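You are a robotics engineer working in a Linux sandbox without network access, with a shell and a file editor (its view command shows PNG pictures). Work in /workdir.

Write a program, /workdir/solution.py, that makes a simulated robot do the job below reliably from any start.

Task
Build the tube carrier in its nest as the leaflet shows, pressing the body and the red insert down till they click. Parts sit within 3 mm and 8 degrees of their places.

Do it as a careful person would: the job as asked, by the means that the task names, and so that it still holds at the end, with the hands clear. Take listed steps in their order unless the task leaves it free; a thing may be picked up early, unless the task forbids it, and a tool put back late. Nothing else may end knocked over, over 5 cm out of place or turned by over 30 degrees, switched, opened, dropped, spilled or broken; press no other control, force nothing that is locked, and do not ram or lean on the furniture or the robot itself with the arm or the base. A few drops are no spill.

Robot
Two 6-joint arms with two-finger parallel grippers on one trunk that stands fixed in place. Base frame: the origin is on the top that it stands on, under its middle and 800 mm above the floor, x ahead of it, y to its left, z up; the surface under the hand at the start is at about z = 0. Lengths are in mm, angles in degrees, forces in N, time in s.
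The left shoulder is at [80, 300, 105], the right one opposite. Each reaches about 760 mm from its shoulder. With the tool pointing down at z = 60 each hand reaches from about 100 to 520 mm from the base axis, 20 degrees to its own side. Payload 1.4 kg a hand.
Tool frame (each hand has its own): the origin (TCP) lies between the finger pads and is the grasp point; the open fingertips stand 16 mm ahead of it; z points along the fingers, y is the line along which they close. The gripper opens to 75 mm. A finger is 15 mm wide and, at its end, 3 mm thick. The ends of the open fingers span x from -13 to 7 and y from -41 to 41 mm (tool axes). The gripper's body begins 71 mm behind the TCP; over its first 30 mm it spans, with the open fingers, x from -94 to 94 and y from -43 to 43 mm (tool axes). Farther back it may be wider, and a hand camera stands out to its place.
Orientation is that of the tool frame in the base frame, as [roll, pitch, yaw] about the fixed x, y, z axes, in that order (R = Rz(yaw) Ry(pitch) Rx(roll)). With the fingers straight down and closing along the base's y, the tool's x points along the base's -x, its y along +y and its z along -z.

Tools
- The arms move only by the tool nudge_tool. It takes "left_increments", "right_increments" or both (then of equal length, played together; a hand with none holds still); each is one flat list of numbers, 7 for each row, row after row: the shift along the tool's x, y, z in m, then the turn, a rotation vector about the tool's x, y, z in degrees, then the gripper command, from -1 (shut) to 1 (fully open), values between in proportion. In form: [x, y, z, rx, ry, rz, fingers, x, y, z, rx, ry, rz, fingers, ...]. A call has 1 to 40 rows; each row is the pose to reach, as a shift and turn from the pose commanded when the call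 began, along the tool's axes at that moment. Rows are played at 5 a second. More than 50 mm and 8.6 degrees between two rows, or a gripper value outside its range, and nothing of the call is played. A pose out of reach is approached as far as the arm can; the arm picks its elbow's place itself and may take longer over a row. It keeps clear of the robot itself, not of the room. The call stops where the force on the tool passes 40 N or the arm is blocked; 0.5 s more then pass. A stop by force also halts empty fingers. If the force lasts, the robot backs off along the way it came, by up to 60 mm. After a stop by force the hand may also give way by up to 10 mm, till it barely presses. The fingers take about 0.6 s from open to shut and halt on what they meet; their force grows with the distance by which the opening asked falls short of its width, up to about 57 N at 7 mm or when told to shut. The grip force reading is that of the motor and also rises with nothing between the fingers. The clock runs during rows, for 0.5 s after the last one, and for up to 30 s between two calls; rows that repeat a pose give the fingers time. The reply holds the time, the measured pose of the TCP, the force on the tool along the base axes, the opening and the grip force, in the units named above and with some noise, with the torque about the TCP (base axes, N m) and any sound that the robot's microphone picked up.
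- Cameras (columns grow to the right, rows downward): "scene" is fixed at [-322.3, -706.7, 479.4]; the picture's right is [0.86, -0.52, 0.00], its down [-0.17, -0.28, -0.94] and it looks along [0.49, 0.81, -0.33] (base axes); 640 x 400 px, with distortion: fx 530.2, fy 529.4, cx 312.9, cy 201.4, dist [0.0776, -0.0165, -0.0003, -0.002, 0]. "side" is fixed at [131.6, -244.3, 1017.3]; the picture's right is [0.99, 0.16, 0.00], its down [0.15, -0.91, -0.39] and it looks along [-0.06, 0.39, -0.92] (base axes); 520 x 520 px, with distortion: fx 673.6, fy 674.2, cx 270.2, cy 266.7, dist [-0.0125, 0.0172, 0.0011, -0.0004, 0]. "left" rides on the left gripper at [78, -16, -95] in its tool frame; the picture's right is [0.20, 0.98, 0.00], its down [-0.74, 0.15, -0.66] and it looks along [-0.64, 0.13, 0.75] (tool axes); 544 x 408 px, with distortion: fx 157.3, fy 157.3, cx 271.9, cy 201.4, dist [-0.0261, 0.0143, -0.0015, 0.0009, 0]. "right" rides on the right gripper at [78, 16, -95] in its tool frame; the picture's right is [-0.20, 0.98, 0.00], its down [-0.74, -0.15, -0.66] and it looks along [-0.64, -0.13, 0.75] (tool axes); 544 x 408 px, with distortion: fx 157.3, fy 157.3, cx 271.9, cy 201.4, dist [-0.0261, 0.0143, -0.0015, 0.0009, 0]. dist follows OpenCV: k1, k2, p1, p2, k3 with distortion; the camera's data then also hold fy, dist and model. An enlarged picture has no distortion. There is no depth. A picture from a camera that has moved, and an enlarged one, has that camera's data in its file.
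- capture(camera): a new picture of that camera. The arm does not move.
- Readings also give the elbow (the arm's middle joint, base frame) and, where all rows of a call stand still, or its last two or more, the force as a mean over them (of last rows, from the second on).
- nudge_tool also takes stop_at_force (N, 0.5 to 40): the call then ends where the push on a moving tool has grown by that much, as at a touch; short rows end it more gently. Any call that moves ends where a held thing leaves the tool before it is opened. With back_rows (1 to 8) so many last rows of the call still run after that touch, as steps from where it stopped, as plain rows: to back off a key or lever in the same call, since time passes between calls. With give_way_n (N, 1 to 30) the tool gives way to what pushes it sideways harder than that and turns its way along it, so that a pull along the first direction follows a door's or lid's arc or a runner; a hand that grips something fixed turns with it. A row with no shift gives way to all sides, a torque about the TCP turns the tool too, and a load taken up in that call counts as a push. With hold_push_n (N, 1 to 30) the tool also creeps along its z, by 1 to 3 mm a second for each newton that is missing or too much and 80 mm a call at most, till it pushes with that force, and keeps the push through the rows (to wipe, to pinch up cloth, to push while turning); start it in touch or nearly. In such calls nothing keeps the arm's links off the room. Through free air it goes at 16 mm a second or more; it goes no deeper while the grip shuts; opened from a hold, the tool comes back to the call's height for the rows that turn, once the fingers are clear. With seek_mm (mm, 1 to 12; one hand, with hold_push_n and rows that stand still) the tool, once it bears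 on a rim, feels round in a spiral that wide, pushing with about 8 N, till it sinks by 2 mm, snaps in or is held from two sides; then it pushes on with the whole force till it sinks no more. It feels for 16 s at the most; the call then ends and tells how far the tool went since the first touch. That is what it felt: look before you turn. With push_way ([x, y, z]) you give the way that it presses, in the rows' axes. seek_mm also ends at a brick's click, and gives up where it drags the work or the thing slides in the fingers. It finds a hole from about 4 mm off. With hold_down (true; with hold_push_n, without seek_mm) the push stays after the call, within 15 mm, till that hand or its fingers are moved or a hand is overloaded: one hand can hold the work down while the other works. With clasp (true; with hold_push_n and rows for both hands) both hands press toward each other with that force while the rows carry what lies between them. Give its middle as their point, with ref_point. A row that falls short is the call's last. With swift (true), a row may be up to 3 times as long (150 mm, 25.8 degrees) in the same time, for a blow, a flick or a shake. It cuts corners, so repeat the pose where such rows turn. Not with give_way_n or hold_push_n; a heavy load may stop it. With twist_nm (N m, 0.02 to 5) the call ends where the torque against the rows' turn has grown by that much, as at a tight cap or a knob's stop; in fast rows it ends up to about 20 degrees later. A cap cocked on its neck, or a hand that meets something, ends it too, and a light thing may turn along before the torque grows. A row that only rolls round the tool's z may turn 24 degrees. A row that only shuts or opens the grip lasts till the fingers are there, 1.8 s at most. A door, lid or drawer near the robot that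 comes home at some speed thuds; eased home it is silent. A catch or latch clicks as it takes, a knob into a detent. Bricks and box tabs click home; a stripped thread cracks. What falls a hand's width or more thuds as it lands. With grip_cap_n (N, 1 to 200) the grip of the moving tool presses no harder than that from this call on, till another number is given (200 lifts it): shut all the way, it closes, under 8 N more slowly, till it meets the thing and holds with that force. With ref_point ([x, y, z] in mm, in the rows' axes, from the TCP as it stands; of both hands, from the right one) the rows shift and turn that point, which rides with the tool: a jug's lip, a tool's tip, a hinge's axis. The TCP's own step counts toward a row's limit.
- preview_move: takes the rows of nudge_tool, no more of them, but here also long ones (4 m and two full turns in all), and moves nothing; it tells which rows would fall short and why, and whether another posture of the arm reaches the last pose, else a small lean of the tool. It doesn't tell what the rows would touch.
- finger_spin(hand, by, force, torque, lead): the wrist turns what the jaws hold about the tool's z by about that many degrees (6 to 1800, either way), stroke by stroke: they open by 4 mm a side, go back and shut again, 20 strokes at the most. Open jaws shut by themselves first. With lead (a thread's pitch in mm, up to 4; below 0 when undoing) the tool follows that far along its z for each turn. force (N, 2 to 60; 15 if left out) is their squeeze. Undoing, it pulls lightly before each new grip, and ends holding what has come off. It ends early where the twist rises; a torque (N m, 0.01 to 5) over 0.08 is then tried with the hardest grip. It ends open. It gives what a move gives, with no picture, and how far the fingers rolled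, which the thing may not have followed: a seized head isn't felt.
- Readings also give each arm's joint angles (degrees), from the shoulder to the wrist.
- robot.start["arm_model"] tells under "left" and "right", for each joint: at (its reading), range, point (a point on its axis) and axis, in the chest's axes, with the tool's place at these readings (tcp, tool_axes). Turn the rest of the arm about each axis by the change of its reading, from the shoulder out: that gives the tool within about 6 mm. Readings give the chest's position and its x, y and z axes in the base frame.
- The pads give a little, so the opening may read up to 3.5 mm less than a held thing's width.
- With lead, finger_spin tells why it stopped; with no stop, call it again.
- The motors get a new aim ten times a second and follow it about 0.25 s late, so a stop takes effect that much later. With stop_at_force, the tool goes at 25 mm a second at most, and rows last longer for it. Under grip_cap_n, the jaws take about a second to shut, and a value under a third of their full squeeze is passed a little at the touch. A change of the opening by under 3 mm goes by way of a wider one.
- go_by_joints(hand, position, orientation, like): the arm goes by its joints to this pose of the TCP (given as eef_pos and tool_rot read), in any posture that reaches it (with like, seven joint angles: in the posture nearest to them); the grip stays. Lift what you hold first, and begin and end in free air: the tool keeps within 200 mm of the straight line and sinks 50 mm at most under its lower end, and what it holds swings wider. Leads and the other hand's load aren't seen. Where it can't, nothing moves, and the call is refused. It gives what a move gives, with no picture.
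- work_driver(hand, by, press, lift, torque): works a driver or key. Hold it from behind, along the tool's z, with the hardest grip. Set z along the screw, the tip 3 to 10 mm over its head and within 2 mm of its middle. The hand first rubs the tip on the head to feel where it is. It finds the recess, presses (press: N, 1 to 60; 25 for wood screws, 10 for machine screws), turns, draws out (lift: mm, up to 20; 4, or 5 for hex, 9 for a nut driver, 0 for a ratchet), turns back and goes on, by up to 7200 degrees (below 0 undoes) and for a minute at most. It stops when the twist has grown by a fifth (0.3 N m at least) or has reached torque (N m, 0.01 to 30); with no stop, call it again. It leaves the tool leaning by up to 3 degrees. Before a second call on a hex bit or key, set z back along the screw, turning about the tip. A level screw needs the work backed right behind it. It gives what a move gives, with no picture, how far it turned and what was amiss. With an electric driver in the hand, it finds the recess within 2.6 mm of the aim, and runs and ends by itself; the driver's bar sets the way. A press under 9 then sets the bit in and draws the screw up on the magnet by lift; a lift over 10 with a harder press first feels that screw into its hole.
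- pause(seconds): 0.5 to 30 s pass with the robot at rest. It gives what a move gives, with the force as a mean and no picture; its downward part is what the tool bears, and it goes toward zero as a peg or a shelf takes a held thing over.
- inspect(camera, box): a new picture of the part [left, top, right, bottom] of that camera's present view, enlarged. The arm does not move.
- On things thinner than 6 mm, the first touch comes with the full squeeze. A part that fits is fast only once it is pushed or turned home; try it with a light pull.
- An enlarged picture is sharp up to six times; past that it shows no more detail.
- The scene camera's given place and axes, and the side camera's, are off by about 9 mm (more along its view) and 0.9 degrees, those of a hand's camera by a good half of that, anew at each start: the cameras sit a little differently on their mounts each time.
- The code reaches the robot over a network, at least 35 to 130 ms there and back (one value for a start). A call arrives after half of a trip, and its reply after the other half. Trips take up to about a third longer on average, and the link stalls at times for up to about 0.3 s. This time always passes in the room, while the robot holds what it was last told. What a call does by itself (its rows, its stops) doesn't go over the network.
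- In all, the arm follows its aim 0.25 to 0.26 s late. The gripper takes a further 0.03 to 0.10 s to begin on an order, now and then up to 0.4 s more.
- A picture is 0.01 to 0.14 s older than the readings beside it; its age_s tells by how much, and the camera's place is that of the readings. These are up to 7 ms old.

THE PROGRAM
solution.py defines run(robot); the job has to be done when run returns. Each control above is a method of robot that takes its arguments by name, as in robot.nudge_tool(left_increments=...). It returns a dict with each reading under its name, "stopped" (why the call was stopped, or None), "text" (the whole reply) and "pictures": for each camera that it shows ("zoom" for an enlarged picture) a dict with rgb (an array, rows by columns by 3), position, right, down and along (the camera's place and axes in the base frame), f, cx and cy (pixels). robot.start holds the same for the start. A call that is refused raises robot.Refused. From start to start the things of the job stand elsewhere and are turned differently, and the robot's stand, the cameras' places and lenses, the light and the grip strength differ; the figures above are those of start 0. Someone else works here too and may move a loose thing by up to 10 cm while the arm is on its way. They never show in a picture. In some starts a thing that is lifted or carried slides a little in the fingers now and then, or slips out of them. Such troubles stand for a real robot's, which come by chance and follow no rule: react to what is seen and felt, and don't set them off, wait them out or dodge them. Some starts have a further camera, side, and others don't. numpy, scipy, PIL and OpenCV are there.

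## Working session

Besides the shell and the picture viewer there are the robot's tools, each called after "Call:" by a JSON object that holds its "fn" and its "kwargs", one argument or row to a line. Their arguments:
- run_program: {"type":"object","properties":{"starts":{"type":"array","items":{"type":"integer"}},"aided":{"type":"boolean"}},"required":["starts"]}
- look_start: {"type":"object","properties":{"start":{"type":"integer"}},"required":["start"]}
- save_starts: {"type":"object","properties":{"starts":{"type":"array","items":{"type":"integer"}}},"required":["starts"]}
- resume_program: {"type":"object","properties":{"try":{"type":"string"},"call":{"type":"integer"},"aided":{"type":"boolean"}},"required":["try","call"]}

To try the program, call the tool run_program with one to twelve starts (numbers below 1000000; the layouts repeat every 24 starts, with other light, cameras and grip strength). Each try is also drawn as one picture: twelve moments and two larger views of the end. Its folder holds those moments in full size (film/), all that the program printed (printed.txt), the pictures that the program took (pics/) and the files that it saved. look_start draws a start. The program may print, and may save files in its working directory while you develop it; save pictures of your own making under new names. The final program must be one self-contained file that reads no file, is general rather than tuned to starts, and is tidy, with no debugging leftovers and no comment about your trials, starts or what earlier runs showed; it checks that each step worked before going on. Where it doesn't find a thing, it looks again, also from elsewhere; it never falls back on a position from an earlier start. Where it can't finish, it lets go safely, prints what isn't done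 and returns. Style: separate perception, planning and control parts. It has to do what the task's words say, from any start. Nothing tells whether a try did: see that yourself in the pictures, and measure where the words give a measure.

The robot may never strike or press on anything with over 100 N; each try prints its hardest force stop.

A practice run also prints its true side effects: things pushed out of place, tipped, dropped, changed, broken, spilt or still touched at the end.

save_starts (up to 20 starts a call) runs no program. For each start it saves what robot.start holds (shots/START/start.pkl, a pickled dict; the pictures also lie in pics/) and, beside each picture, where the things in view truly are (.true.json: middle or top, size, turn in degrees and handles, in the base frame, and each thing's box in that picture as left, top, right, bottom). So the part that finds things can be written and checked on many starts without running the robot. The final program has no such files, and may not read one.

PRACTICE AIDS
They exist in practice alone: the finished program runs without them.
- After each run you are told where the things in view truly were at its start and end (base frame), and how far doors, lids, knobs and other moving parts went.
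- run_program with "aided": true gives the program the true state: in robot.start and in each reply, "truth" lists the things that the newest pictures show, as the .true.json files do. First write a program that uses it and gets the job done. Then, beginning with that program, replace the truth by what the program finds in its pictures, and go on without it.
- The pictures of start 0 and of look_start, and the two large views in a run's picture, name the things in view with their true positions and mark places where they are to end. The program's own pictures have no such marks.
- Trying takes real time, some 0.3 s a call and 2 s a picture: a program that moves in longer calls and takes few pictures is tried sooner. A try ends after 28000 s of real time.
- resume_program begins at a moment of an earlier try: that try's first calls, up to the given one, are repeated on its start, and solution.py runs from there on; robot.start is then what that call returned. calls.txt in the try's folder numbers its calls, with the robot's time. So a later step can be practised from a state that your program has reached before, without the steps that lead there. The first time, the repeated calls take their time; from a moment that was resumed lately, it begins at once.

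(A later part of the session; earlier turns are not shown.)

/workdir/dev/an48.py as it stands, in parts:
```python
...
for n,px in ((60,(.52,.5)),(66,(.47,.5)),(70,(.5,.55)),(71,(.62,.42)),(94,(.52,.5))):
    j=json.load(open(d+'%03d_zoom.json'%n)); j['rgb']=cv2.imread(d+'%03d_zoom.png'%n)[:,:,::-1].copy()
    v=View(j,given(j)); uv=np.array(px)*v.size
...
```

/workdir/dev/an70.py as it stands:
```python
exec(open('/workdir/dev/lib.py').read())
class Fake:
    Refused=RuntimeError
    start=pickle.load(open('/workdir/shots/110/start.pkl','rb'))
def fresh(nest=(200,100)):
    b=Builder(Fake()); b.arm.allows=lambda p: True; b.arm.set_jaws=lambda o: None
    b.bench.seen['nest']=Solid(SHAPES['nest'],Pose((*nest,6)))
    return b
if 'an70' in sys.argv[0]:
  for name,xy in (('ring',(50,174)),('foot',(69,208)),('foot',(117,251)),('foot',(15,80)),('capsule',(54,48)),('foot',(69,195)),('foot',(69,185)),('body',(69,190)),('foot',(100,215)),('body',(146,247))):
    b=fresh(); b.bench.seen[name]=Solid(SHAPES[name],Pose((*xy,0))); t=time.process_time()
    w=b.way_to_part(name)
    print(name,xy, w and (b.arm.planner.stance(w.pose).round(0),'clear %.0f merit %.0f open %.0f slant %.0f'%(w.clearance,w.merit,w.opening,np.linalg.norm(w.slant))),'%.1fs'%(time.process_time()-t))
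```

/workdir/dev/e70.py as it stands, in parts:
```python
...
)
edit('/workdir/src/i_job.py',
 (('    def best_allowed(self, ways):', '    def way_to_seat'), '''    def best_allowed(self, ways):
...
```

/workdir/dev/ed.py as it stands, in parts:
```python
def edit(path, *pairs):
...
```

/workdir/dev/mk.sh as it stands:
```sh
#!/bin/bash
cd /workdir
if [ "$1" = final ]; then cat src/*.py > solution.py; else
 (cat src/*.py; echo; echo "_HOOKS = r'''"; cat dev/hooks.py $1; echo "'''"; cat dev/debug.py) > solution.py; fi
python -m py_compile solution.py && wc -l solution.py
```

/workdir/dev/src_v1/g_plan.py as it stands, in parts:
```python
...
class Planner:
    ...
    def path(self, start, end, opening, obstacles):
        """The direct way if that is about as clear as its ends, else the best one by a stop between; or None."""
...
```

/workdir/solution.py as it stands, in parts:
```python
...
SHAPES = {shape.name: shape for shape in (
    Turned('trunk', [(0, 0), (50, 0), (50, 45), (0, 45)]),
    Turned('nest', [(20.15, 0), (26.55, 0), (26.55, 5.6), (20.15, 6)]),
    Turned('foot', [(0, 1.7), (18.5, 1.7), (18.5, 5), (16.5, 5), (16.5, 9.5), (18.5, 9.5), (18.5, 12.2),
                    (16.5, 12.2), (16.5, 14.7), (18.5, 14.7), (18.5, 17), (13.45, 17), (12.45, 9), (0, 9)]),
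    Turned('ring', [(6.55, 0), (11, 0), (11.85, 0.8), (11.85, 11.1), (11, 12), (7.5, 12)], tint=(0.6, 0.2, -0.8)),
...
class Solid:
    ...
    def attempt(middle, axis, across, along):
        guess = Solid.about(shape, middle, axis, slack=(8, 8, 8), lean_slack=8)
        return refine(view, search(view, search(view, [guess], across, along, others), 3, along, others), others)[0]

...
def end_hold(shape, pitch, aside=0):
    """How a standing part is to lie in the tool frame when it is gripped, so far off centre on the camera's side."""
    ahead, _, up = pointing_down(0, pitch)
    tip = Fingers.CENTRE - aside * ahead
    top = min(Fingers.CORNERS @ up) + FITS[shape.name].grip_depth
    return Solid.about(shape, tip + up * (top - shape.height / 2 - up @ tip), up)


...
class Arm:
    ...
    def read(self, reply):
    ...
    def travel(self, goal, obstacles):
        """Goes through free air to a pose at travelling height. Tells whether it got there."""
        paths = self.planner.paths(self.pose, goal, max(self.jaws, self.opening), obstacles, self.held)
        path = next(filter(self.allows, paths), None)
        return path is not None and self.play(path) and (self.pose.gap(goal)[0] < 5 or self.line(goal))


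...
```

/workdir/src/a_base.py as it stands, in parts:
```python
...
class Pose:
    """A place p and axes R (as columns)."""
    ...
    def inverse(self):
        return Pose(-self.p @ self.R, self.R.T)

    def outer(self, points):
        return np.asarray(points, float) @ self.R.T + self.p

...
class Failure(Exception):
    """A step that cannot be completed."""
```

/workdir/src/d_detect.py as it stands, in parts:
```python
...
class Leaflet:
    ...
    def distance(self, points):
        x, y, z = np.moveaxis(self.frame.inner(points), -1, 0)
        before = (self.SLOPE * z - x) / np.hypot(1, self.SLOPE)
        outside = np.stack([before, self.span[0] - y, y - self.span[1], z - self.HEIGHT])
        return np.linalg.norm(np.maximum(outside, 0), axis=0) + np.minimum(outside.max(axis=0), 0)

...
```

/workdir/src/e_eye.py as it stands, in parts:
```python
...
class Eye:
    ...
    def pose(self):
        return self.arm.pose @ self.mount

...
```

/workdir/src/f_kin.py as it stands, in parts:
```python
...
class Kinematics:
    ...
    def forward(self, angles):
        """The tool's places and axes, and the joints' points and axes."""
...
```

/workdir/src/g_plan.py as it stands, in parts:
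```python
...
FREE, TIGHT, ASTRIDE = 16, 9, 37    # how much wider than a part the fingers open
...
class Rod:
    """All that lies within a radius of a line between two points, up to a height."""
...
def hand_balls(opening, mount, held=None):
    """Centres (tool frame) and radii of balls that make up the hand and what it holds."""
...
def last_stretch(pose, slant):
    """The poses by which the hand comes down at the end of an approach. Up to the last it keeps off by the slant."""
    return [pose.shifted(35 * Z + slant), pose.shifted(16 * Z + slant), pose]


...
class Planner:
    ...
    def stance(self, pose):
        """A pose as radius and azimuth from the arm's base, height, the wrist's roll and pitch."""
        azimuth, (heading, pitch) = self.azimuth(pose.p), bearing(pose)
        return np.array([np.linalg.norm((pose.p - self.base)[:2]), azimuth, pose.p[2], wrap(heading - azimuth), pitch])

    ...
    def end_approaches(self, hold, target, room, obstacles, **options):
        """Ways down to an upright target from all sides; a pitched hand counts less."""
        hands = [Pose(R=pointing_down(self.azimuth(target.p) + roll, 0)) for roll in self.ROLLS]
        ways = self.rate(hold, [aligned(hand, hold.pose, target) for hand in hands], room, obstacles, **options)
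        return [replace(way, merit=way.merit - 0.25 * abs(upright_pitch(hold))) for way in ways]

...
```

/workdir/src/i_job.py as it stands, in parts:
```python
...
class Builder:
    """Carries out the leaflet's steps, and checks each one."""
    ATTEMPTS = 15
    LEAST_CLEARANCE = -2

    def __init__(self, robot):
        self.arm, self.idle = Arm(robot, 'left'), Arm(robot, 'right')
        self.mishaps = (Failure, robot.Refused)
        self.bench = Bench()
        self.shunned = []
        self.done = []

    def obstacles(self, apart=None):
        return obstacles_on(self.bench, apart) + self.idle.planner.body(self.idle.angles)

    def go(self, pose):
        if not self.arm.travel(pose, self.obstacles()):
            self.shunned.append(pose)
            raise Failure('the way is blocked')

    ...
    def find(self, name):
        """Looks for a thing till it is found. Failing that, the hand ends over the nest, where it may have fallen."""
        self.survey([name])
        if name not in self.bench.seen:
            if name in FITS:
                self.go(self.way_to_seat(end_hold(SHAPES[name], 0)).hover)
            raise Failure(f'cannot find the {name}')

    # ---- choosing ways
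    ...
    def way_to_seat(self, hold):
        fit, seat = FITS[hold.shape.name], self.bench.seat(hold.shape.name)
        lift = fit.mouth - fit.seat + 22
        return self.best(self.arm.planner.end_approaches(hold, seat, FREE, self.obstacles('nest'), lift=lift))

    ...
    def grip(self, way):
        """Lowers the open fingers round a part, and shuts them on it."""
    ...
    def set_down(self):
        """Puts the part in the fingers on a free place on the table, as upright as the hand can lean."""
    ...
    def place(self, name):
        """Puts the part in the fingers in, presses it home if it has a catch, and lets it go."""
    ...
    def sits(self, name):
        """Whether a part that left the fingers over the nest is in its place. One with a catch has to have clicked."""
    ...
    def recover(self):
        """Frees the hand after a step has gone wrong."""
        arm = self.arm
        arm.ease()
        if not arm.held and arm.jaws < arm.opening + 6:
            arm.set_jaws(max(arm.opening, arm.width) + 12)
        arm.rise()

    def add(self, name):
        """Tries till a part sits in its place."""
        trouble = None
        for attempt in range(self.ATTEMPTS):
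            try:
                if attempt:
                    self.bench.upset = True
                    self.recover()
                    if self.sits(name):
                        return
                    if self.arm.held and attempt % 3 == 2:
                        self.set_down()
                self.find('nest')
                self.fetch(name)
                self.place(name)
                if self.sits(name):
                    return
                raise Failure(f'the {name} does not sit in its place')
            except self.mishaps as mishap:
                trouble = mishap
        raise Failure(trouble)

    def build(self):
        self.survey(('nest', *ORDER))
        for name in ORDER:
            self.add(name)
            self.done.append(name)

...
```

```bash
cd /workdir; grep -c "cannot find" runs/*/trace.txt | grep -v ":0"; cp solution.py dev/solution_v7.py
python - <<'E'
import sys; sys.path.insert(0,'/workdir/dev')
from ed import edit
edit('/workdir/src/a_base.py',
('''    """A step that cannot be completed."""
''','''    """A step that cannot be completed."""


class Missing(Failure):
    """A thing that is not to be seen from any side."""
'''))
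edit('/workdir/src/i_job.py',
("    ATTEMPTS = 15\n","    ATTEMPTS, SEARCHES = 15, 2      # for each part\n"),
('''                self.go(self.way_to_seat(end_hold(SHAPES[name], 0)).hover)
            raise Failure(f'cannot find the {name}')
''','''                self.arm.travel(self.way_to_seat(end_hold(SHAPES[name], 0)).hover, self.obstacles())
            raise Missing(f'cannot find the {name}')
'''),
(("    def add(self, name):","    def build(self):"),'''    def attempt(self, name, failures):
        """Puts a part in its place. After failures it first frees the hand, and now and then takes a fresh grip."""
        if failures:
            self.bench.upset = True
            self.recover()
            if self.sits(name):
                return
            if self.arm.held and failures % 3 == 2:
                self.set_down()
        self.find('nest')
        self.fetch(name)
        self.place(name)
        if not self.sits(name):
            raise Failure(f'the {name} does not sit in its place')

    def add(self, name):
        """Tries till a part sits in its place, or till its attempts or its searches of the table are used up."""
        trouble, searches = None, 0
        for failures in range(self.ATTEMPTS):
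            try:
                self.attempt(name, failures)
                return
            except self.mishaps as mishap:
                trouble, searches = mishap, searches + isinstance(mishap, Missing)
            if searches == self.SEARCHES:
                break
        raise Failure(trouble)

'''))
E
cat > dev/an75.py <<'E'
exec(open('/workdir/dev/an70.py').read().split("if 'an70'")[0])
b=fresh(); n=[0]
def survey(wanted): n[0]+= wanted!=['nest']
b.survey=survey; b.recover=lambda:None; b.sits=lambda name:False; b.arm.travel=lambda *a:True
try: b.add('foot')
except Failure as e: print('tours',n[0],'->',e)
b=fresh(); n=[0]
def fetch(name): n[0]+=1; raise Failure('slip')
b.fetch=fetch; b.recover=lambda:None; b.sits=lambda name:False
try: b.add('foot')
except Failure as e: print('attempts',n[0],'->',e)
E
python dev/an75.py; dev/mk.sh final; python dev/names.py solution.py; awk 'length>120' solution.py | wc -l; diff dev/solution_v7.py solution.py | head -90
```

```text
runs/025_start37/trace.txt:4
runs/029_start3/trace.txt:8
tours 2 -> cannot find the foot
attempts 15 -> slip
1779 solution.py
undefined: set()
unused: ['run']
0
105a106,109
> class Missing(Failure):
>     """A thing that is not to be seen from any side."""
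> 
> 
1416c1420
<     ATTEMPTS = 15
---
>     ATTEMPTS, SEARCHES = 15, 2      # for each part
1468,1469c1472,1473
<                 self.go(self.way_to_seat(end_hold(SHAPES[name], 0)).hover)
<             raise Failure(f'cannot find the {name}')
---
>                 self.arm.travel(self.way_to_seat(end_hold(SHAPES[name], 0)).hover, self.obstacles())
>             raise Missing(f'cannot find the {name}')
1721a1726,1740
>     def attempt(self, name, failures):
>         """Puts a part in its place. After failures it first frees the hand, and now and then takes a fresh grip."""
>         if failures:
>             self.bench.upset = True
>             self.recover()
>             if self.sits(name):
>                 return
>             if self.arm.held and failures % 3 == 2:
>                 self.set_down()
>         self.find('nest')
>         self.fetch(name)
>         self.place(name)
>         if not self.sits(name):
>             raise Failure(f'the {name} does not sit in its place')
> 
1723,1725c1742,1744
<         """Tries till a part sits in its place."""
<         trouble = None
<         for attempt in range(self.ATTEMPTS):
---
>         """Tries till a part sits in its place, or till its attempts or its searches of the table are used up."""
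>         trouble, searches = None, 0
>         for failures in range(self.ATTEMPTS):
1727,1739c1746,1747
<                 if attempt:
<                     self.bench.upset = True
<                     self.recover()
<                     if self.sits(name):
<                         return
<                     if self.arm.held and attempt % 3 == 2:
<                         self.set_down()
<                 self.find('nest')
<                 self.fetch(name)
<                 self.place(name)
<                 if self.sits(name):
<                     return
<                 raise Failure(f'the {name} does not sit in its place')
---
>                 self.attempt(name, failures)
>                 return
1741c1749,1751
<                 trouble = mishap
---
>                 trouble, searches = mishap, searches + isinstance(mishap, Missing)
>             if searches == self.SEARCHES:
>                 break
```

```bash
cd /workdir; for r in 025_start37 029_start3; do grep -E "!!|== add" runs/$r/trace.txt | cut -c1-70 | tail -12 | tr '\n' ';'; echo; done; wc -c runs/058_*/printed.txt | tr '\n' ';'; cp -r src dev/src_v8; md5sum solution.py
```

```text
== add foot #15 t19;== add ring #63 t69;== add capsule #112 t126;#208 !! find: cannot find the capsule;#298 !! find: cannot find the capsule;#335 !! find: cannot find the capsule;#372 !! find: cannot find the capsule;#384 !! get_over: there is no room to grip the capsule;== add body #387 t788;== add insert #443 t859;
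#75 !! put_in: the foot is not in the fingers;== add ring #134 t182;== add capsule #178 t237;#218 !! put_in: the capsule is not in the fingers;#260 !! find: cannot find the capsule;#302 !! find: cannot find the capsule;#342 !! find: cannot find the capsule;#382 !! find: cannot find the capsule;#423 !! find: cannot find the capsule;#464 !! find: cannot find the capsule;#506 !! find: cannot find the capsule;#506 !! add: cannot find the capsule;
 0 runs/058_start134/printed.txt; 0 runs/058_start135/printed.txt; 0 runs/058_start136/printed.txt; 0 runs/058_start137/printed.txt; 0 runs/058_start138/printed.txt; 0 runs/058_start139/printed.txt; 0 runs/058_start140/printed.txt; 0 runs/058_start141/printed.txt; 0 runs/058_start142/printed.txt;70 runs/058_start143/printed.txt; 0 runs/058_start144/printed.txt; 0 runs/058_start145/printed.txt;70 total;658946d50b2c8c4846181c1df3c4fbde  solution.py
```

Call:
{"fn": "run_program", "kwargs": {
  "starts": [146,147,148,149,150,151,152,153,154,155,156,205]
}}

```text
start 146: the program ran to its end; ended at 576 s after 431 calls; force stops 0; side effects: none; picture: runs/059_start146/film.png
truly, at the start (base frame, mm): ribbed carrier foot middle [269.0, 397.0, 9.0], turned 20.0 degrees; brass ballast ring middle [81.0, 80.0, 6.0], turned -165.0 degrees; blue chip capsule middle [146.0, -111.0, 6.0], turned -70.0 degrees; numbered carrier body middle [80.0, 140.0, 15.0], turned -125.0 degrees; red funnel insert middle [293.0, 304.0, 14.0], turned 107.0 degrees; blue plug middle [377.0, -293.0, 7.0], turned -90.0 degrees; red plug middle [377.0, -227.0, 7.0], turned -90.0 degrees; carrier leaflet middle [454.0, 302.0, 133.0], turned -90.0 degrees; red plug middle [377.0, -163.0, 7.0], turned -90.0 degrees; red lead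 middle [250.0, -195.0, 3.0]; green plug middle [377.0, -97.0, 7.0], turned -90.0 degrees; green plug middle [377.0, -33.0, 7.0], turned -90.0 degrees; green lead middle [250.0, -65.0, 3.0]
truly, at the end (base frame, mm): ribbed carrier foot middle [183.0, 150.0, 15.0], turned -34.0 degrees; brass ballast ring middle [183.0, 151.0, 21.0], turned -129.0 degrees; blue chip capsule middle [184.0, 151.0, 21.0], turned -107.0 degrees; numbered carrier body middle [183.0, 150.0, 38.0], turned -113.0 degrees; red funnel insert middle [135.0, 308.0, 14.0], turned 102.0 degrees; blue plug middle [377.0, -293.0, 7.0], turned -90.0 degrees; red plug middle [377.0, -227.0, 7.0], turned -90.0 degrees; red plug middle [377.0, -163.0, 7.0], turned -90.0 degrees; carrier leaflet middle [454.0, 302.0, 133.0], turned -90.0 degrees; red lead middle [250.0, -195.0, 3.0]; green plug middle [377.0, -97.0, 7.0], turned -90.0 degrees; green plug middle [377.0, -33.0, 7.0], turned -90.0 degrees; green lead middle [250.0, -65.0, 3.0]
Not put in: insert (there is no room to grip the insert).

start 147: the program ran to its end; ended at 265 s after 343 calls; force stops 0; side effects: none; picture: runs/059_start147/film.png
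truly, at the start (base frame, mm): ribbed carrier foot middle [186.0, 93.0, 9.0], turned 175.0 degrees; brass ballast ring middle [177.0, 147.0, 6.0], turned 118.0 degrees; blue chip capsule middle [196.0, -33.0, 6.0], turned 46.0 degrees; numbered carrier body middle [119.0, 175.0, 15.0], turned -113.0 degrees; red funnel insert middle [158.0, -106.0, 14.0], turned 94.0 degrees; red plug middle [327.0, -313.0, 7.0], turned -90.0 degrees; green plug middle [327.0, -247.0, 7.0], turned -90.0 degrees; red plug middle [327.0, -377.0, 7.0], turned -90.0 degrees; green plug middle [327.0, -183.0, 7.0], turned -90.0 degrees; red lead middle [200.0, -345.0, 3.0]; green lead middle [200.0, -215.0, 3.0]; blue plug middle [327.0, -443.0, 7.0], turned -90.0 degrees; carrier leaflet middle [357.0, 224.0, 133.0], turned -93.0 degrees; label roll middle [591.0, 643.0, 147.0], turned -180.0 degrees
truly, at the end (base frame, mm): ribbed carrier foot middle [133.0, -1.0, 15.0], turned 167.0 degrees; brass ballast ring middle [133.0, -1.0, 21.0], turned 117.0 degrees; blue chip capsule middle [134.0, -2.0, 21.0], turned 27.0 degrees; numbered carrier body middle [133.0, -1.0, 38.0], turned -159.0 degrees; red funnel insert middle [133.0, -1.0, 46.0], turned 64.0 degrees; red plug middle [327.0, -313.0, 7.0], turned -90.0 degrees; green plug middle [327.0, -247.0, 7.0], turned -90.0 degrees; red plug middle [327.0, -377.0, 7.0], turned -90.0 degrees; carrier leaflet middle [357.0, 224.0, 133.0], turned -93.0 degrees; green plug middle [327.0, -183.0, 7.0], turned -90.0 degrees; red lead middle [200.0, -345.0, 3.0]; green lead middle [200.0, -215.0, 3.0]; blue plug middle [327.0, -443.0, 7.0], turned -90.0 degrees

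start 148: the program ran to its end; ended at 235 s after 306 calls; force stops 0; side effects: none; picture: runs/059_start148/film.png
truly, at the start (base frame, mm): ribbed carrier foot middle [231.0, 44.0, 9.0], turned 74.0 degrees; brass ballast ring middle [53.0, 68.0, 6.0], turned 151.0 degrees; blue chip capsule middle [111.0, 142.0, 6.0], turned -144.0 degrees; numbered carrier body middle [222.0, 241.0, 15.0], turned 166.0 degrees; red funnel insert middle [190.0, 342.0, 14.0], turned -19.0 degrees; carrier leaflet middle [408.0, 328.0, 133.0], turned -92.0 degrees; blue plug middle [377.0, -293.0, 7.0], turned -90.0 degrees; red plug middle [377.0, -227.0, 7.0], turned -90.0 degrees; red plug middle [377.0, -163.0, 7.0], turned -90.0 degrees; red lead middle [250.0, -195.0, 3.0]; green plug middle [377.0, -97.0, 7.0], turned -90.0 degrees; green plug middle [377.0, -33.0, 7.0], turned -90.0 degrees; green lead middle [250.0, -65.0, 3.0]
truly, at the end (base frame, mm): ribbed carrier foot middle [182.0, 151.0, 15.0], turned 78.0 degrees; blue chip capsule middle [181.0, 150.0, 21.0], turned -74.0 degrees; numbered carrier body middle [182.0, 151.0, 38.0], turned -175.0 degrees; red funnel insert middle [182.0, 151.0, 46.0], turned -114.0 degrees; blue plug middle [377.0, -293.0, 7.0], turned -90.0 degrees; red plug middle [377.0, -227.0, 7.0], turned -90.0 degrees; carrier leaflet middle [408.0, 328.0, 133.0], turned -92.0 degrees; red plug middle [377.0, -163.0, 7.0], turned -90.0 degrees; red lead middle [250.0, -195.0, 3.0]; green plug middle [377.0, -97.0, 7.0], turned -90.0 degrees; green plug middle [377.0, -33.0, 7.0], turned -90.0 degrees; green lead middle [250.0, -65.0, 3.0]

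start 149: the program ran to its end; ended at 263 s after 329 calls; force stops 0; side effects: none; picture: runs/059_start149/film.png
truly, at the start (base frame, mm): ribbed carrier foot middle [274.0, 334.0, 9.0], turned 32.0 degrees; brass ballast ring middle [305.0, 142.0, 6.0], turned -77.0 degrees; blue chip capsule middle [268.0, 146.0, 6.0], turned 161.0 degrees; numbered carrier body middle [173.0, 244.0, 15.0], turned 56.0 degrees; red funnel insert middle [223.0, 57.0, 14.0], turned -128.0 degrees; blue plug middle [377.0, -293.0, 7.0], turned -90.0 degrees; red plug middle [377.0, -227.0, 7.0], turned -90.0 degrees; carrier leaflet middle [461.0, 305.0, 133.0], turned -89.0 degrees; red plug middle [377.0, -163.0, 7.0], turned -90.0 degrees; red lead middle [250.0, -195.0, 3.0]; green plug middle [377.0, -97.0, 7.0], turned -90.0 degrees; green plug middle [377.0, -33.0, 7.0], turned -90.0 degrees; green lead middle [250.0, -65.0, 3.0]
truly, at the end (base frame, mm): ribbed carrier foot middle [184.0, 150.0, 15.0], turned -29.0 degrees; brass ballast ring middle [184.0, 150.0, 21.0], turned -75.0 degrees; blue chip capsule middle [184.0, 150.0, 21.0], turned 146.0 degrees; numbered carrier body middle [184.0, 150.0, 38.0], turned -7.0 degrees; red funnel insert middle [184.0, 150.0, 46.0], turned -122.0 degrees; blue plug middle [377.0, -293.0, 7.0], turned -90.0 degrees; red plug middle [377.0, -227.0, 7.0], turned -90.0 degrees; red plug middle [377.0, -163.0, 7.0], turned -90.0 degrees; red lead middle [250.0, -195.0, 3.0]; carrier leaflet middle [461.0, 305.0, 133.0], turned -89.0 degrees; green plug middle [377.0, -97.0, 7.0], turned -90.0 degrees; green plug middle [377.0, -33.0, 7.0], turned -90.0 degrees; green lead middle [250.0, -65.0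, 3.0]

start 150: the program ran to its end; ended at 250 s after 305 calls; force stops 0; side effects: none; picture: runs/059_start150/film.png
truly, at the start (base frame, mm): ribbed carrier foot middle [0.0, 160.0, 9.0], turned 123.0 degrees; brass ballast ring middle [215.0, -45.0, 6.0], turned -23.0 degrees; blue chip capsule middle [270.0, 19.0, 6.0], turned 84.0 degrees; numbered carrier body middle [207.0, 236.0, 15.0], turned -63.0 degrees; red funnel insert middle [148.0, 182.0, 14.0], turned 129.0 degrees; red plug middle [327.0, -327.0, 7.0], turned -90.0 degrees; red plug middle [327.0, -263.0, 7.0], turned -90.0 degrees; carrier leaflet middle [404.0, 211.0, 133.0], turned -92.0 degrees; blue plug middle [327.0, -393.0, 7.0], turned -90.0 degrees; green plug middle [327.0, -197.0, 7.0], turned -90.0 degrees; red lead middle [200.0, -295.0, 3.0]; green plug middle [327.0, -133.0, 7.0], turned -90.0 degrees; green lead middle [200.0, -165.0, 3.0]
truly, at the end (base frame, mm): ribbed carrier foot middle [134.0, 49.0, 15.0], turned -146.0 degrees; brass ballast ring middle [133.0, 50.0, 21.0], turned -31.0 degrees; blue chip capsule middle [133.0, 50.0, 21.0], turned 82.0 degrees; numbered carrier body middle [134.0, 49.0, 38.0], turned -145.0 degrees; red funnel insert middle [134.0, 49.0, 46.0], turned 77.0 degrees; red plug middle [327.0, -327.0, 7.0], turned -90.0 degrees; red plug middle [327.0, -263.0, 7.0], turned -90.0 degrees; blue plug middle [327.0, -393.0, 7.0], turned -90.0 degrees; green plug middle [327.0, -197.0, 7.0], turned -90.0 degrees; red lead middle [200.0, -295.0, 3.0]; carrier leaflet middle [404.0, 211.0, 133.0], turned -92.0 degrees; green plug middle [327.0, -133.0, 7.0], turned -90.0 degrees; green lead middle [200.0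, -165.0, 3.0]

start 151: the program ran to its end; ended at 261 s after 306 calls; force stops 0; side effects: none; picture: runs/059_start151/film.png
truly, at the start (base frame, mm): ribbed carrier foot middle [180.0, 195.0, 9.0], turned 0.0 degrees; brass ballast ring middle [148.0, -65.0, 6.0], turned 106.0 degrees; blue chip capsule middle [152.0, -128.0, 6.0], turned -4.0 degrees; numbered carrier body middle [212.0, 124.0, 15.0], turned -46.0 degrees; red funnel insert middle [243.0, 209.0, 14.0], turned 153.0 degrees; red plug middle [377.0, -327.0, 7.0], turned -90.0 degrees; red plug middle [377.0, -263.0, 7.0], turned -90.0 degrees; blue plug middle [377.0, -393.0, 7.0], turned -90.0 degrees; green plug middle [377.0, -197.0, 7.0], turned -90.0 degrees; red lead middle [250.0, -295.0, 3.0]; carrier leaflet middle [458.0, 169.0, 133.0], turned -77.0 degrees; green plug middle [377.0, -133.0, 7.0], turned -90.0 degrees; green lead middle [250.0, -165.0, 3.0]
truly, at the end (base frame, mm): ribbed carrier foot middle [183.0, 50.0, 15.0], turned -79.0 degrees; brass ballast ring middle [184.0, 49.0, 21.0], turned 119.0 degrees; blue chip capsule middle [184.0, 49.0, 21.0], turned -101.0 degrees; numbered carrier body middle [183.0, 50.0, 38.0], turned -39.0 degrees; red funnel insert middle [183.0, 50.0, 46.0], turned 115.0 degrees; red plug middle [377.0, -327.0, 7.0], turned -90.0 degrees; red plug middle [377.0, -263.0, 7.0], turned -90.0 degrees; blue plug middle [377.0, -393.0, 7.0], turned -90.0 degrees; green plug middle [377.0, -197.0, 7.0], turned -90.0 degrees; red lead middle [250.0, -295.0, 3.0]; green plug middle [377.0, -133.0, 7.0], turned -90.0 degrees; green lead middle [250.0, -165.0, 3.0]; carrier leaflet middle [458.0, 169.0, 133.0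], turned -77.0 degrees

start 152: the program ran to its end; ended at 295 s after 348 calls; force stops 0; side effects: none; picture: runs/059_start152/film.png
truly, at the start (base frame, mm): ribbed carrier foot middle [244.0, 221.0, 9.0], turned -92.0 degrees; brass ballast ring middle [261.0, 317.0, 6.0], turned -140.0 degrees; blue chip capsule middle [79.0, -51.0, 6.0], turned -12.0 degrees; numbered carrier body middle [261.0, 87.0, 15.0], turned 161.0 degrees; red funnel insert middle [79.0, 41.0, 14.0], turned 115.0 degrees; red plug middle [377.0, -277.0, 7.0], turned -90.0 degrees; blue plug middle [377.0, -343.0, 7.0], turned -90.0 degrees; red plug middle [377.0, -213.0, 7.0], turned -90.0 degrees; carrier leaflet middle [464.0, 250.0, 133.0], turned -90.0 degrees; green plug middle [377.0, -147.0, 7.0], turned -90.0 degrees; red lead middle [250.0, -245.0, 3.0]; green plug middle [377.0, -83.0, 7.0], turned -90.0 degrees; green lead middle [250.0, -115.0, 3.0]
truly, at the end (base frame, mm): ribbed carrier foot middle [182.0, 100.0, 15.0], turned -96.0 degrees; brass ballast ring middle [182.0, 99.0, 21.0], turned 156.0 degrees; blue chip capsule middle [182.0, 100.0, 21.0], turned -85.0 degrees; numbered carrier body middle [182.0, 100.0, 38.0], turned 149.0 degrees; red funnel insert middle [182.0, 100.0, 46.0], turned 82.0 degrees; red plug middle [377.0, -277.0, 7.0], turned -90.0 degrees; blue plug middle [377.0, -343.0, 7.0], turned -90.0 degrees; red plug middle [377.0, -213.0, 7.0], turned -90.0 degrees; green plug middle [377.0, -147.0, 7.0], turned -90.0 degrees; red lead middle [250.0, -245.0, 3.0]; carrier leaflet middle [464.0, 250.0, 133.0], turned -90.0 degrees; green plug middle [377.0, -83.0, 7.0], turned -90.0 degrees; green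 lead middle [250.0, -115.0, 3.0]

start 153: the program ran to its end; ended at 230 s after 287 calls; force stops 0; side effects: none; picture: runs/059_start153/film.png
truly, at the start (base frame, mm): ribbed carrier foot middle [234.0, 265.0, 9.0], turned 6.0 degrees; brass ballast ring middle [114.0, 115.0, 6.0], turned -86.0 degrees; blue chip capsule middle [277.0, 83.0, 6.0], turned -142.0 degrees; numbered carrier body middle [240.0, 341.0, 15.0], turned -109.0 degrees; red funnel insert middle [122.0, 202.0, 14.0], turned -88.0 degrees; blue plug middle [377.0, -293.0, 7.0], turned -90.0 degrees; red plug middle [377.0, -227.0, 7.0], turned -90.0 degrees; carrier leaflet middle [443.0, 288.0, 133.0], turned -94.0 degrees; red plug middle [377.0, -163.0, 7.0], turned -90.0 degrees; red lead middle [250.0, -195.0, 3.0]; green plug middle [377.0, -97.0, 7.0], turned -90.0 degrees; green plug middle [377.0, -33.0, 7.0], turned -90.0 degrees; green lead middle [250.0, -65.0, 3.0]
truly, at the end (base frame, mm): ribbed carrier foot middle [184.0, 149.0, 15.0], turned -6.0 degrees; brass ballast ring middle [183.0, 150.0, 21.0], turned -62.0 degrees; blue chip capsule middle [184.0, 151.0, 21.0], turned -107.0 degrees; numbered carrier body middle [184.0, 149.0, 38.0], turned 116.0 degrees; red funnel insert middle [184.0, 149.0, 46.0], turned -120.0 degrees; blue plug middle [377.0, -293.0, 7.0], turned -90.0 degrees; red plug middle [377.0, -227.0, 7.0], turned -90.0 degrees; red plug middle [377.0, -163.0, 7.0], turned -90.0 degrees; carrier leaflet middle [443.0, 288.0, 133.0], turned -94.0 degrees; red lead middle [250.0, -195.0, 3.0]; green plug middle [377.0, -97.0, 7.0], turned -90.0 degrees; green plug middle [377.0, -33.0, 7.0], turned -90.0 degrees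; green lead middle [250.0, -65.0, 3.0]

start 154: the program ran to its end; ended at 248 s after 330 calls; force stops 0; side effects: none; picture: runs/059_start154/film.png
truly, at the start (base frame, mm): ribbed carrier foot middle [279.0, 121.0, 9.0], turned -18.0 degrees; brass ballast ring middle [236.0, -23.0, 6.0], turned 100.0 degrees; blue chip capsule middle [181.0, 125.0, 6.0], turned -69.0 degrees; numbered carrier body middle [149.0, 168.0, 15.0], turned -100.0 degrees; red funnel insert middle [95.0, -59.0, 14.0], turned -55.0 degrees; red plug middle [377.0, -327.0, 7.0], turned -90.0 degrees; red plug middle [377.0, -263.0, 7.0], turned -90.0 degrees; blue plug middle [377.0, -393.0, 7.0], turned -90.0 degrees; green plug middle [377.0, -197.0, 7.0], turned -90.0 degrees; carrier leaflet middle [431.0, 216.0, 133.0], turned -90.0 degrees; red lead middle [250.0, -295.0, 3.0]; green plug middle [377.0, -133.0, 7.0], turned -90.0 degrees; green lead middle [250.0, -165.0, 3.0]
truly, at the end (base frame, mm): ribbed carrier foot middle [184.0, 49.0, 15.0], turned 7.0 degrees; brass ballast ring middle [184.0, 49.0, 21.0], turned 99.0 degrees; blue chip capsule middle [184.0, 49.0, 21.0], turned -47.0 degrees; numbered carrier body middle [184.0, 49.0, 38.0], turned -117.0 degrees; red funnel insert middle [184.0, 49.0, 46.0], turned -124.0 degrees; red plug middle [377.0, -327.0, 7.0], turned -90.0 degrees; red plug middle [377.0, -263.0, 7.0], turned -90.0 degrees; blue plug middle [377.0, -393.0, 7.0], turned -90.0 degrees; green plug middle [377.0, -197.0, 7.0], turned -90.0 degrees; red lead middle [250.0, -295.0, 3.0]; carrier leaflet middle [431.0, 216.0, 133.0], turned -90.0 degrees; green plug middle [377.0, -133.0, 7.0], turned -90.0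 degrees; green lead middle [250.0, -165.0, 3.0]

start 155: the program ran to its end; ended at 218 s after 304 calls; force stops 0; side effects: none; picture: runs/059_start155/film.png
truly, at the start (base frame, mm): ribbed carrier foot middle [83.0, 133.0, 9.0], turned 45.0 degrees; brass ballast ring middle [281.0, 145.0, 6.0], turned 92.0 degrees; blue chip capsule middle [147.0, 130.0, 6.0], turned -77.0 degrees; numbered carrier body middle [124.0, -34.0, 15.0], turned 163.0 degrees; red funnel insert middle [263.0, 240.0, 14.0], turned 13.0 degrees; red plug middle [377.0, -327.0, 7.0], turned -90.0 degrees; red plug middle [377.0, -263.0, 7.0], turned -90.0 degrees; blue plug middle [377.0, -393.0, 7.0], turned -90.0 degrees; green plug middle [377.0, -197.0, 7.0], turned -90.0 degrees; carrier leaflet middle [467.0, 238.0, 133.0], turned -76.0 degrees; red lead middle [250.0, -295.0, 3.0]; green plug middle [377.0, -133.0, 7.0], turned -90.0 degrees; green lead middle [250.0, -165.0, 3.0]
truly, at the end (base frame, mm): ribbed carrier foot middle [183.0, 49.0, 15.0], turned 23.0 degrees; brass ballast ring middle [184.0, 49.0, 21.0], turned 62.0 degrees; blue chip capsule middle [183.0, 50.0, 21.0], turned -99.0 degrees; numbered carrier body middle [183.0, 49.0, 38.0], turned 178.0 degrees; red funnel insert middle [183.0, 49.0, 46.0], turned -35.0 degrees; red plug middle [377.0, -327.0, 7.0], turned -90.0 degrees; red plug middle [377.0, -263.0, 7.0], turned -90.0 degrees; blue plug middle [377.0, -393.0, 7.0], turned -90.0 degrees; green plug middle [377.0, -197.0, 7.0], turned -90.0 degrees; red lead middle [250.0, -295.0, 3.0]; green plug middle [377.0, -133.0, 7.0], turned -90.0 degrees; carrier leaflet middle [467.0, 238.0, 133.0], turned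 -76.0 degrees; green lead middle [250.0, -165.0, 3.0]

start 156: the program ran to its end; ended at 233 s after 281 calls; force stops 0; side effects: none; picture: runs/059_start156/film.png
truly, at the start (base frame, mm): ribbed carrier foot middle [188.0, 382.0, 9.0], turned -91.0 degrees; brass ballast ring middle [77.0, 151.0, 6.0], turned -34.0 degrees; blue chip capsule middle [242.0, 22.0, 6.0], turned -39.0 degrees; numbered carrier body middle [268.0, 267.0, 15.0], turned 68.0 degrees; red funnel insert middle [143.0, 221.0, 14.0], turned 56.0 degrees; blue plug middle [377.0, -293.0, 7.0], turned -90.0 degrees; red plug middle [377.0, -227.0, 7.0], turned -90.0 degrees; carrier leaflet middle [449.0, 320.0, 133.0], turned -90.0 degrees; red plug middle [377.0, -163.0, 7.0], turned -90.0 degrees; red lead middle [250.0, -195.0, 3.0]; green plug middle [377.0, -97.0, 7.0], turned -90.0 degrees; green plug middle [377.0, -33.0, 7.0], turned -90.0 degrees; green lead middle [250.0, -65.0, 3.0]
truly, at the end (base frame, mm): ribbed carrier foot middle [183.0, 150.0, 15.0], turned 147.0 degrees; brass ballast ring middle [183.0, 150.0, 21.0], turned -19.0 degrees; blue chip capsule middle [182.0, 150.0, 21.0], turned 23.0 degrees; numbered carrier body middle [183.0, 150.0, 38.0], turned 86.0 degrees; red funnel insert middle [183.0, 150.0, 46.0], turned 11.0 degrees; blue plug middle [377.0, -293.0, 7.0], turned -90.0 degrees; red plug middle [377.0, -227.0, 7.0], turned -90.0 degrees; red plug middle [377.0, -163.0, 7.0], turned -90.0 degrees; carrier leaflet middle [449.0, 320.0, 133.0], turned -90.0 degrees; red lead middle [250.0, -195.0, 3.0]; green plug middle [377.0, -97.0, 7.0], turned -90.0 degrees; green plug middle [377.0, -33.0, 7.0], turned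 -90.0 degrees; green lead middle [250.0, -65.0, 3.0]

start 205: the program ran to its end; ended at 266 s after 339 calls; force stops 0; side effects: none; picture: runs/059_start205/film.png
truly, at the start (base frame, mm): ribbed carrier foot middle [221.0, 174.0, 9.0], turned 178.0 degrees; brass ballast ring middle [50.0, 174.0, 6.0], turned -54.0 degrees; blue chip capsule middle [0.0, 138.0, 6.0], turned 61.0 degrees; numbered carrier body middle [290.0, 19.0, 15.0], turned -60.0 degrees; red funnel insert middle [104.0, 75.0, 14.0], turned -82.0 degrees; carrier leaflet middle [387.0, 344.0, 133.0], turned -94.0 degrees; red plug middle [377.0, -327.0, 7.0], turned -90.0 degrees; red plug middle [377.0, -263.0, 7.0], turned -90.0 degrees; blue plug middle [377.0, -393.0, 7.0], turned -90.0 degrees; green plug middle [377.0, -197.0, 7.0], turned -90.0 degrees; red lead middle [250.0, -295.0, 3.0]; green plug middle [377.0, -133.0, 7.0], turned -90.0 degrees; green lead middle [250.0, -165.0, 3.0]
truly, at the end (base frame, mm): ribbed carrier foot middle [183.0, 51.0, 15.0], turned -131.0 degrees; brass ballast ring middle [183.0, 52.0, 21.0], turned -35.0 degrees; numbered carrier body middle [183.0, 51.0, 38.0], turned -73.0 degrees; red funnel insert middle [183.0, 51.0, 46.0], turned -127.0 degrees; red plug middle [377.0, -327.0, 7.0], turned -90.0 degrees; red plug middle [377.0, -263.0, 7.0], turned -90.0 degrees; blue plug middle [377.0, -393.0, 7.0], turned -90.0 degrees; green plug middle [377.0, -197.0, 7.0], turned -90.0 degrees; carrier leaflet middle [387.0, 344.0, 133.0], turned -94.0 degrees; red lead middle [250.0, -295.0, 3.0]; green plug middle [377.0, -133.0, 7.0], turned -90.0 degrees; green lead middle [250.0, -165.0, 3.0]
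```

```bash
cd /workdir; cat dev/contact.py; ls runs/059_start146/pics/*.png | wc -l; ls runs/059_start146/pics | grep png | tr '\n' ' ' | sed 's/_zoom.png/z/g; s/_left.png/L/g'
```

```text
import sys,glob,cv2,numpy as np
d=sorted(glob.glob('/workdir/runs/*'+sys.argv[1]))[-1]; a,b=int(sys.argv[2]),int(sys.argv[3]); w=int(sys.argv[4]) if len(sys.argv)>4 else 100
ims=[]
for f in sorted(glob.glob(d+'/pics/*.png')):
    n=int(f.split('/')[-1].split('_')[0])
    if n==0 or not a<=n<=b: continue
    im=cv2.resize(cv2.imread(f),(w,w*3//4),interpolation=cv2.INTER_AREA)
    im=np.clip(im*(130/max(im.mean(),1)),0,255).astype('uint8')
    cv2.putText(im,str(n),(1,10),0,.35,(0,0,0),3); cv2.putText(im,str(n),(1,10),0,.35,(0,255,255),1); ims.append(im)
k=1400//w; ims+=[np.zeros_like(ims[0])]*(-len(ims)%k)
cv2.imwrite(sys.argv[5] if len(sys.argv)>5 else '/workdir/dev/a.png',np.vstack([np.hstack(ims[i:i+k]) for i in range(0,len(ims),k)]))
189
000L 000_right.png 000_scene.png 000_side.png 001z 002L 003z 004z 007L 008z 010z 013L 014z 015z 016z 022L 023z 024z 030z 034z 039z 042z 048z 052z 056z 060z 064z 068z 070z 076z 080z 085z 087z 092z 099L 100z 101z 102z 107z 112z 116z 121z 127z 130z 136z 137z 138L 140z 145L 146z 148z 149z 155z 159z 162z 165z 171z 174z 179z 182z 186z 191z 193z 195z 199z 205L 206z 212z 216z 220z 225z 230z 233z 237z 241z 247z 249z 251z 253z 255z 259z 265L 266z 267z 273z 276z 278z 280z 286z 289z 293z 296z 301z 304z 307z 310z 312z 319z 324L 325z 331z 335z 339z 343z 345z 349z 354L 355z 359L 360z 361z 362z 365L 366z 370L 373L 377L 380L 381z 384L 385z 387z 388z 389z 391L 392z 393z 394z 396z 398L 399z 400z 401z 402z 405L 406z 407z 408z 409z 412L 413z 414z 415z 416z 418L 419z 421z 422z 423z 425L 426z 427z 428z 429z 432L 433z 434z 435z 436z 439L 440z 441z 442z 443z 445L 446z 447z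 448z 449z 452L 453z 454z 455z 456z 458L 459z 460z 461z 463z 465L 466z 467z 468z 469z 472L 473z 474z 475z 476z 
```

```bash
cd /workdir; python dev/contact.py 059_start146 319 396 230 dev/c1.png
```

```text
(no output)
```

View /workdir/dev/c1.png

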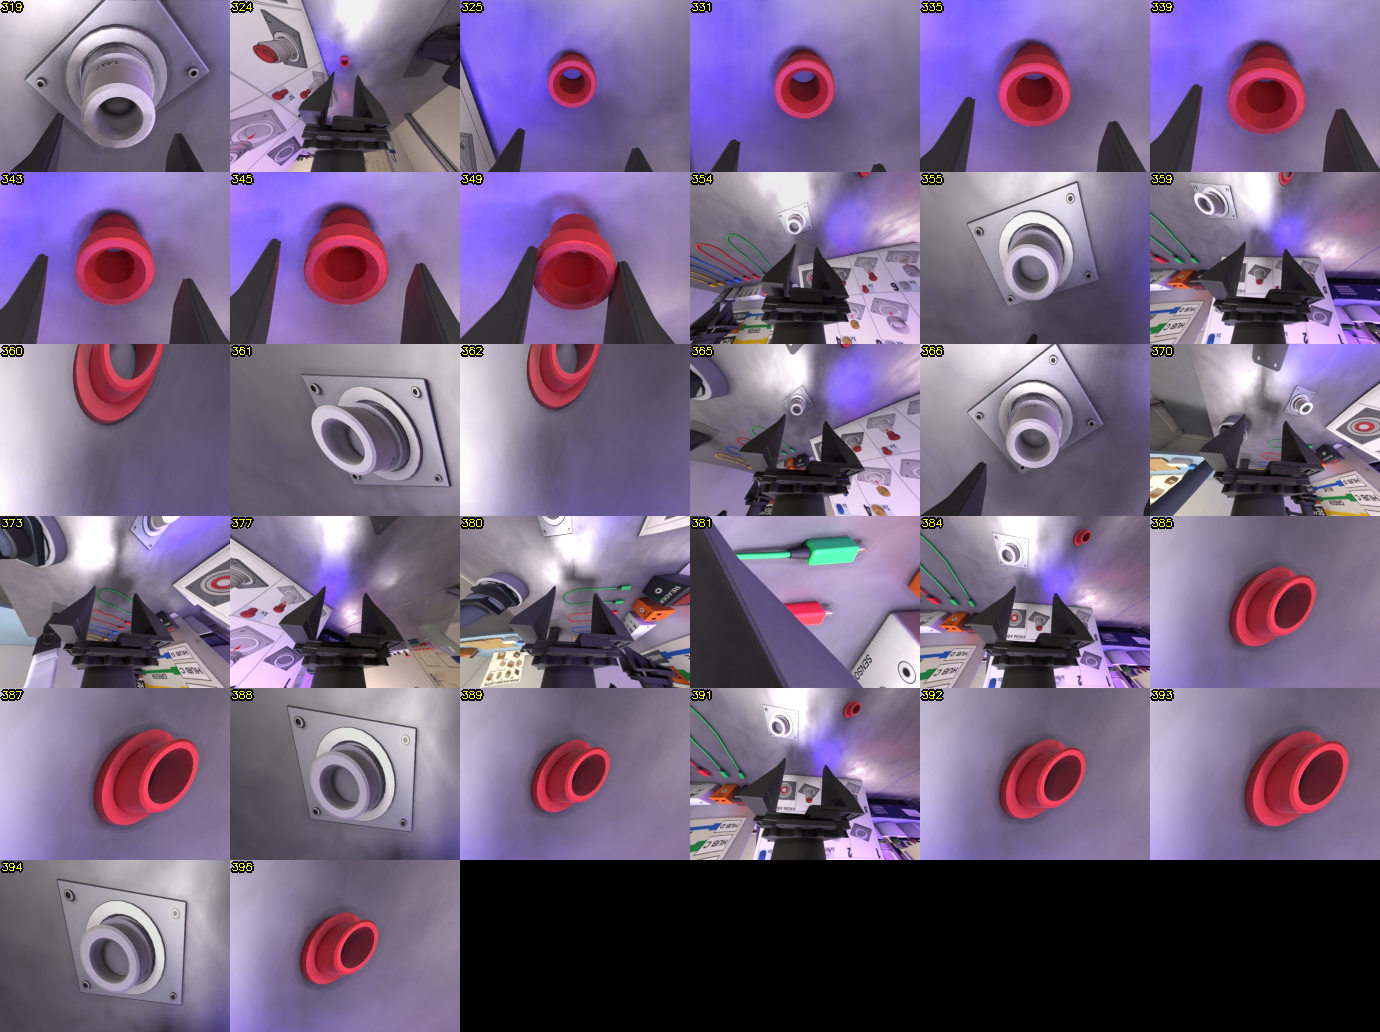

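```bash
cd /workdir; cat > dev/an76.py <<'E'
exec(open('/workdir/dev/an70.py').read().split("if 'an70'")[0])
b=fresh((183,150)); pl=b.arm.planner; k=b.arm.kinematics
def parts(pose,opening):
    angles,reached=k.inverse([pose],5); joints=k.forward(angles)[2]
    c,r=hand_balls(opening,b.arm.eye.mount); C=np.concatenate([[pose.outer(c)],joints[:,3:5]],axis=1); r=np.r_[r,42,62]; c=np.vstack([c,[[999,0,0],[998,0,0]]])
    sh,el=joints[:,1:2],joints[:,2:3]; out=[]
    for n,t in (('box',Rod(pl.base+(0,-66,44),pl.base+(0,66,44),47,top=68)),('sh',Rod(sh-25*Z,sh,42)),('upper',Rod(sh,el,28))):
        d=(t.distance(C)-r)[0]; out.append('%s %.0f@%s'%(n,d.min(),c[d.argmin()].round(0)))
    return reached[0],angles[0].round(0),out
for xy in ((135,308),(140,308),(145,308)):
  for aside in (0,9):
    best=None
    for pitch in (10,0,-10,-20,-28,-35):
        hold=end_hold(SHAPES['insert'],pitch,aside)
        ws=pl.end_approaches(hold,Pose((*xy,4)),TIGHT,b.obstacles('insert'),aside=aside)
        w=max(ws,key=lambda w:w.clearance)
        if xy[0]==135: print('  ',aside,pitch,' '.join('%.0f'%w.clearance if np.isfinite(w.clearance) else '.' for w in ws))
        if best is None or w.clearance>best.clearance: best=w
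    print(xy,aside,'%.0f'%best.clearance,pl.stance(best.pose).round(0),[parts(p,best.opening) for p in last_stretch(best.pose,best.slant)[::2]])
E
python dev/an76.py
```

```text
   0 10 . . . . . -32 -34 -35 -27 -20 -16 -31 -48 -33 -17 -11 -16 -20 -27 -35 -34 -32 . . . . .
   0 0 . . . -32 -29 -28 -30 -25 -17 -10 -23 -37 -47 -33 -20 -6 -2 -9 -17 -25 -30 -28 -29 -32 . . .
   0 -10 . . . -27 -25 -26 -21 -13 -7 -16 -26 -34 -34 -27 -17 -6 1 -2 -7 -13 -21 -26 -25 -28 . . .
   0 -20 . . . -26 -24 -18 -11 -5 . . . . . . . . . . . -5 -11 -18 -24 -26 . . .
   0 -28 . . -28 . . . . . . . . . . . . . . . . . . . . . -28 . .
   0 -35 . . . . . . . . . . . . . . . . . . . . . . . . . . .
(135, 308) 0 1 [ 78.   7.  43.  29. -10.] [(np.True_, array([-21., -25., 137.,  77.,  87.,  15.]), ['box 14@[ 7. 21. 16.]', 'sh 1@[ 7. 23.  3.]', 'upper 13@[  81.  -16. -101.]']), (np.True_, array([-21., -23., 144.,  68.,  87.,  15.]), ['box 11@[ 7. 23.  3.]', 'sh 6@[  7.  32. -24.]', 'upper 5@[  81.  -16. -101.]'])]
   9 10 . . . . -31 -30 -32 -27 -20 -13 -21 -35 -42 -31 -18 -5 -8 -13 -20 -27 -32 -30 -31 . . . .
   9 0 . . . -29 -28 -28 -24 -17 -8 -13 -26 -38 -43 -32 -19 -7 3 -0 -8 -17 -24 -28 -28 -29 . . .
   9 -10 . . -31 -28 -26 -21 -14 -5 -7 -16 -24 -29 -28 -22 -14 -4 5 9 2 -5 -14 -21 -26 -28 -31 . .
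   9 -20 . . -29 -25 -20 -12 -4 . . . . . . . . . . . . . -4 -12 -20 -25 -29 . .
   9 -28 . . . . . . . . . . . . . . . . . . . . . . . . . . .
   9 -35 . . . . . . . . . . . . . . . . . . . . . . . . . . .
(135, 308) 9 9 [ 85.  11.  43.  35. -10.] [(np.True_, array([-28., -22., 135.,  76.,  87.,  17.]), ['box 24@[ 7. 21. 16.]', 'sh 14@[ 7. 23.  3.]', 'upper 24@[  81.  -16. -101.]']), (np.True_, array([-27., -22., 143.,  68.,  87.,  19.]), ['box 15@[ 7. 23.  3.]', 'sh 9@[  7.  36. -35.]', 'upper 15@[  81.  -16. -101.]'])]
(140, 308) 0 6 [ 83.   7.  43.  29. -10.] [(np.True_, array([-20., -24., 136.,  77.,  87.,  15.]), ['box 18@[ 7. 21. 16.]', 'sh 6@[ 7. 23.  3.]', 'upper 16@[  81.  -16. -101.]']), (np.True_, array([-20., -22., 143.,  68.,  87.,  15.]), ['box 16@[ 7. 23.  3.]', 'sh 10@[  81.  -16. -101.]', 'upper 7@[  81.  -16. -101.]'])]
(140, 308) 9 13 [ 90.  11.  43.  35. -10.] [(np.True_, array([-27., -21., 135.,  75.,  87.,  18.]), ['box 29@[ 7. 21. 16.]', 'sh 19@[ 7. 23.  3.]', 'upper 27@[  81.  -16. -101.]']), (np.True_, array([-26., -20., 143.,  67.,  87.,  19.]), ['box 20@[ 7. 23.  3.]', 'sh 13@[  7.  36. -35.]', 'upper 18@[  81.  -16. -101.]'])]
(145, 308) 0 10 [ 88.   7.  43.  29. -10.] [(np.True_, array([-20., -23., 136.,  76.,  87.,  16.]), ['box 23@[ 7. 21. 16.]', 'sh 11@[ 7. 23.  3.]', 'upper 18@[  81.  -16. -101.]']), (np.True_, array([-20., -20., 143.,  67.,  87.,  16.]), ['box 21@[ 7. 23.  3.]', 'sh 11@[  81.  -16. -101.]', 'upper 10@[  81.  -16. -101.]'])]
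(145, 308) 9 17 [ 95.  10.  43.  35. -10.] [(np.True_, array([-26., -19., 134.,  75.,  87.,  19.]), ['box 34@[ 7. 21. 16.]', 'sh 23@[ 7. 23.  3.]', 'upper 30@[  81.  -16. -101.]']), (np.True_, array([-25., -19., 142.,  67.,  87.,  20.]), ['box 25@[ 7. 23.  3.]', 'sh 17@[  7.  36. -35.]', 'upper 21@[  81.  -16. -101.]'])]
```

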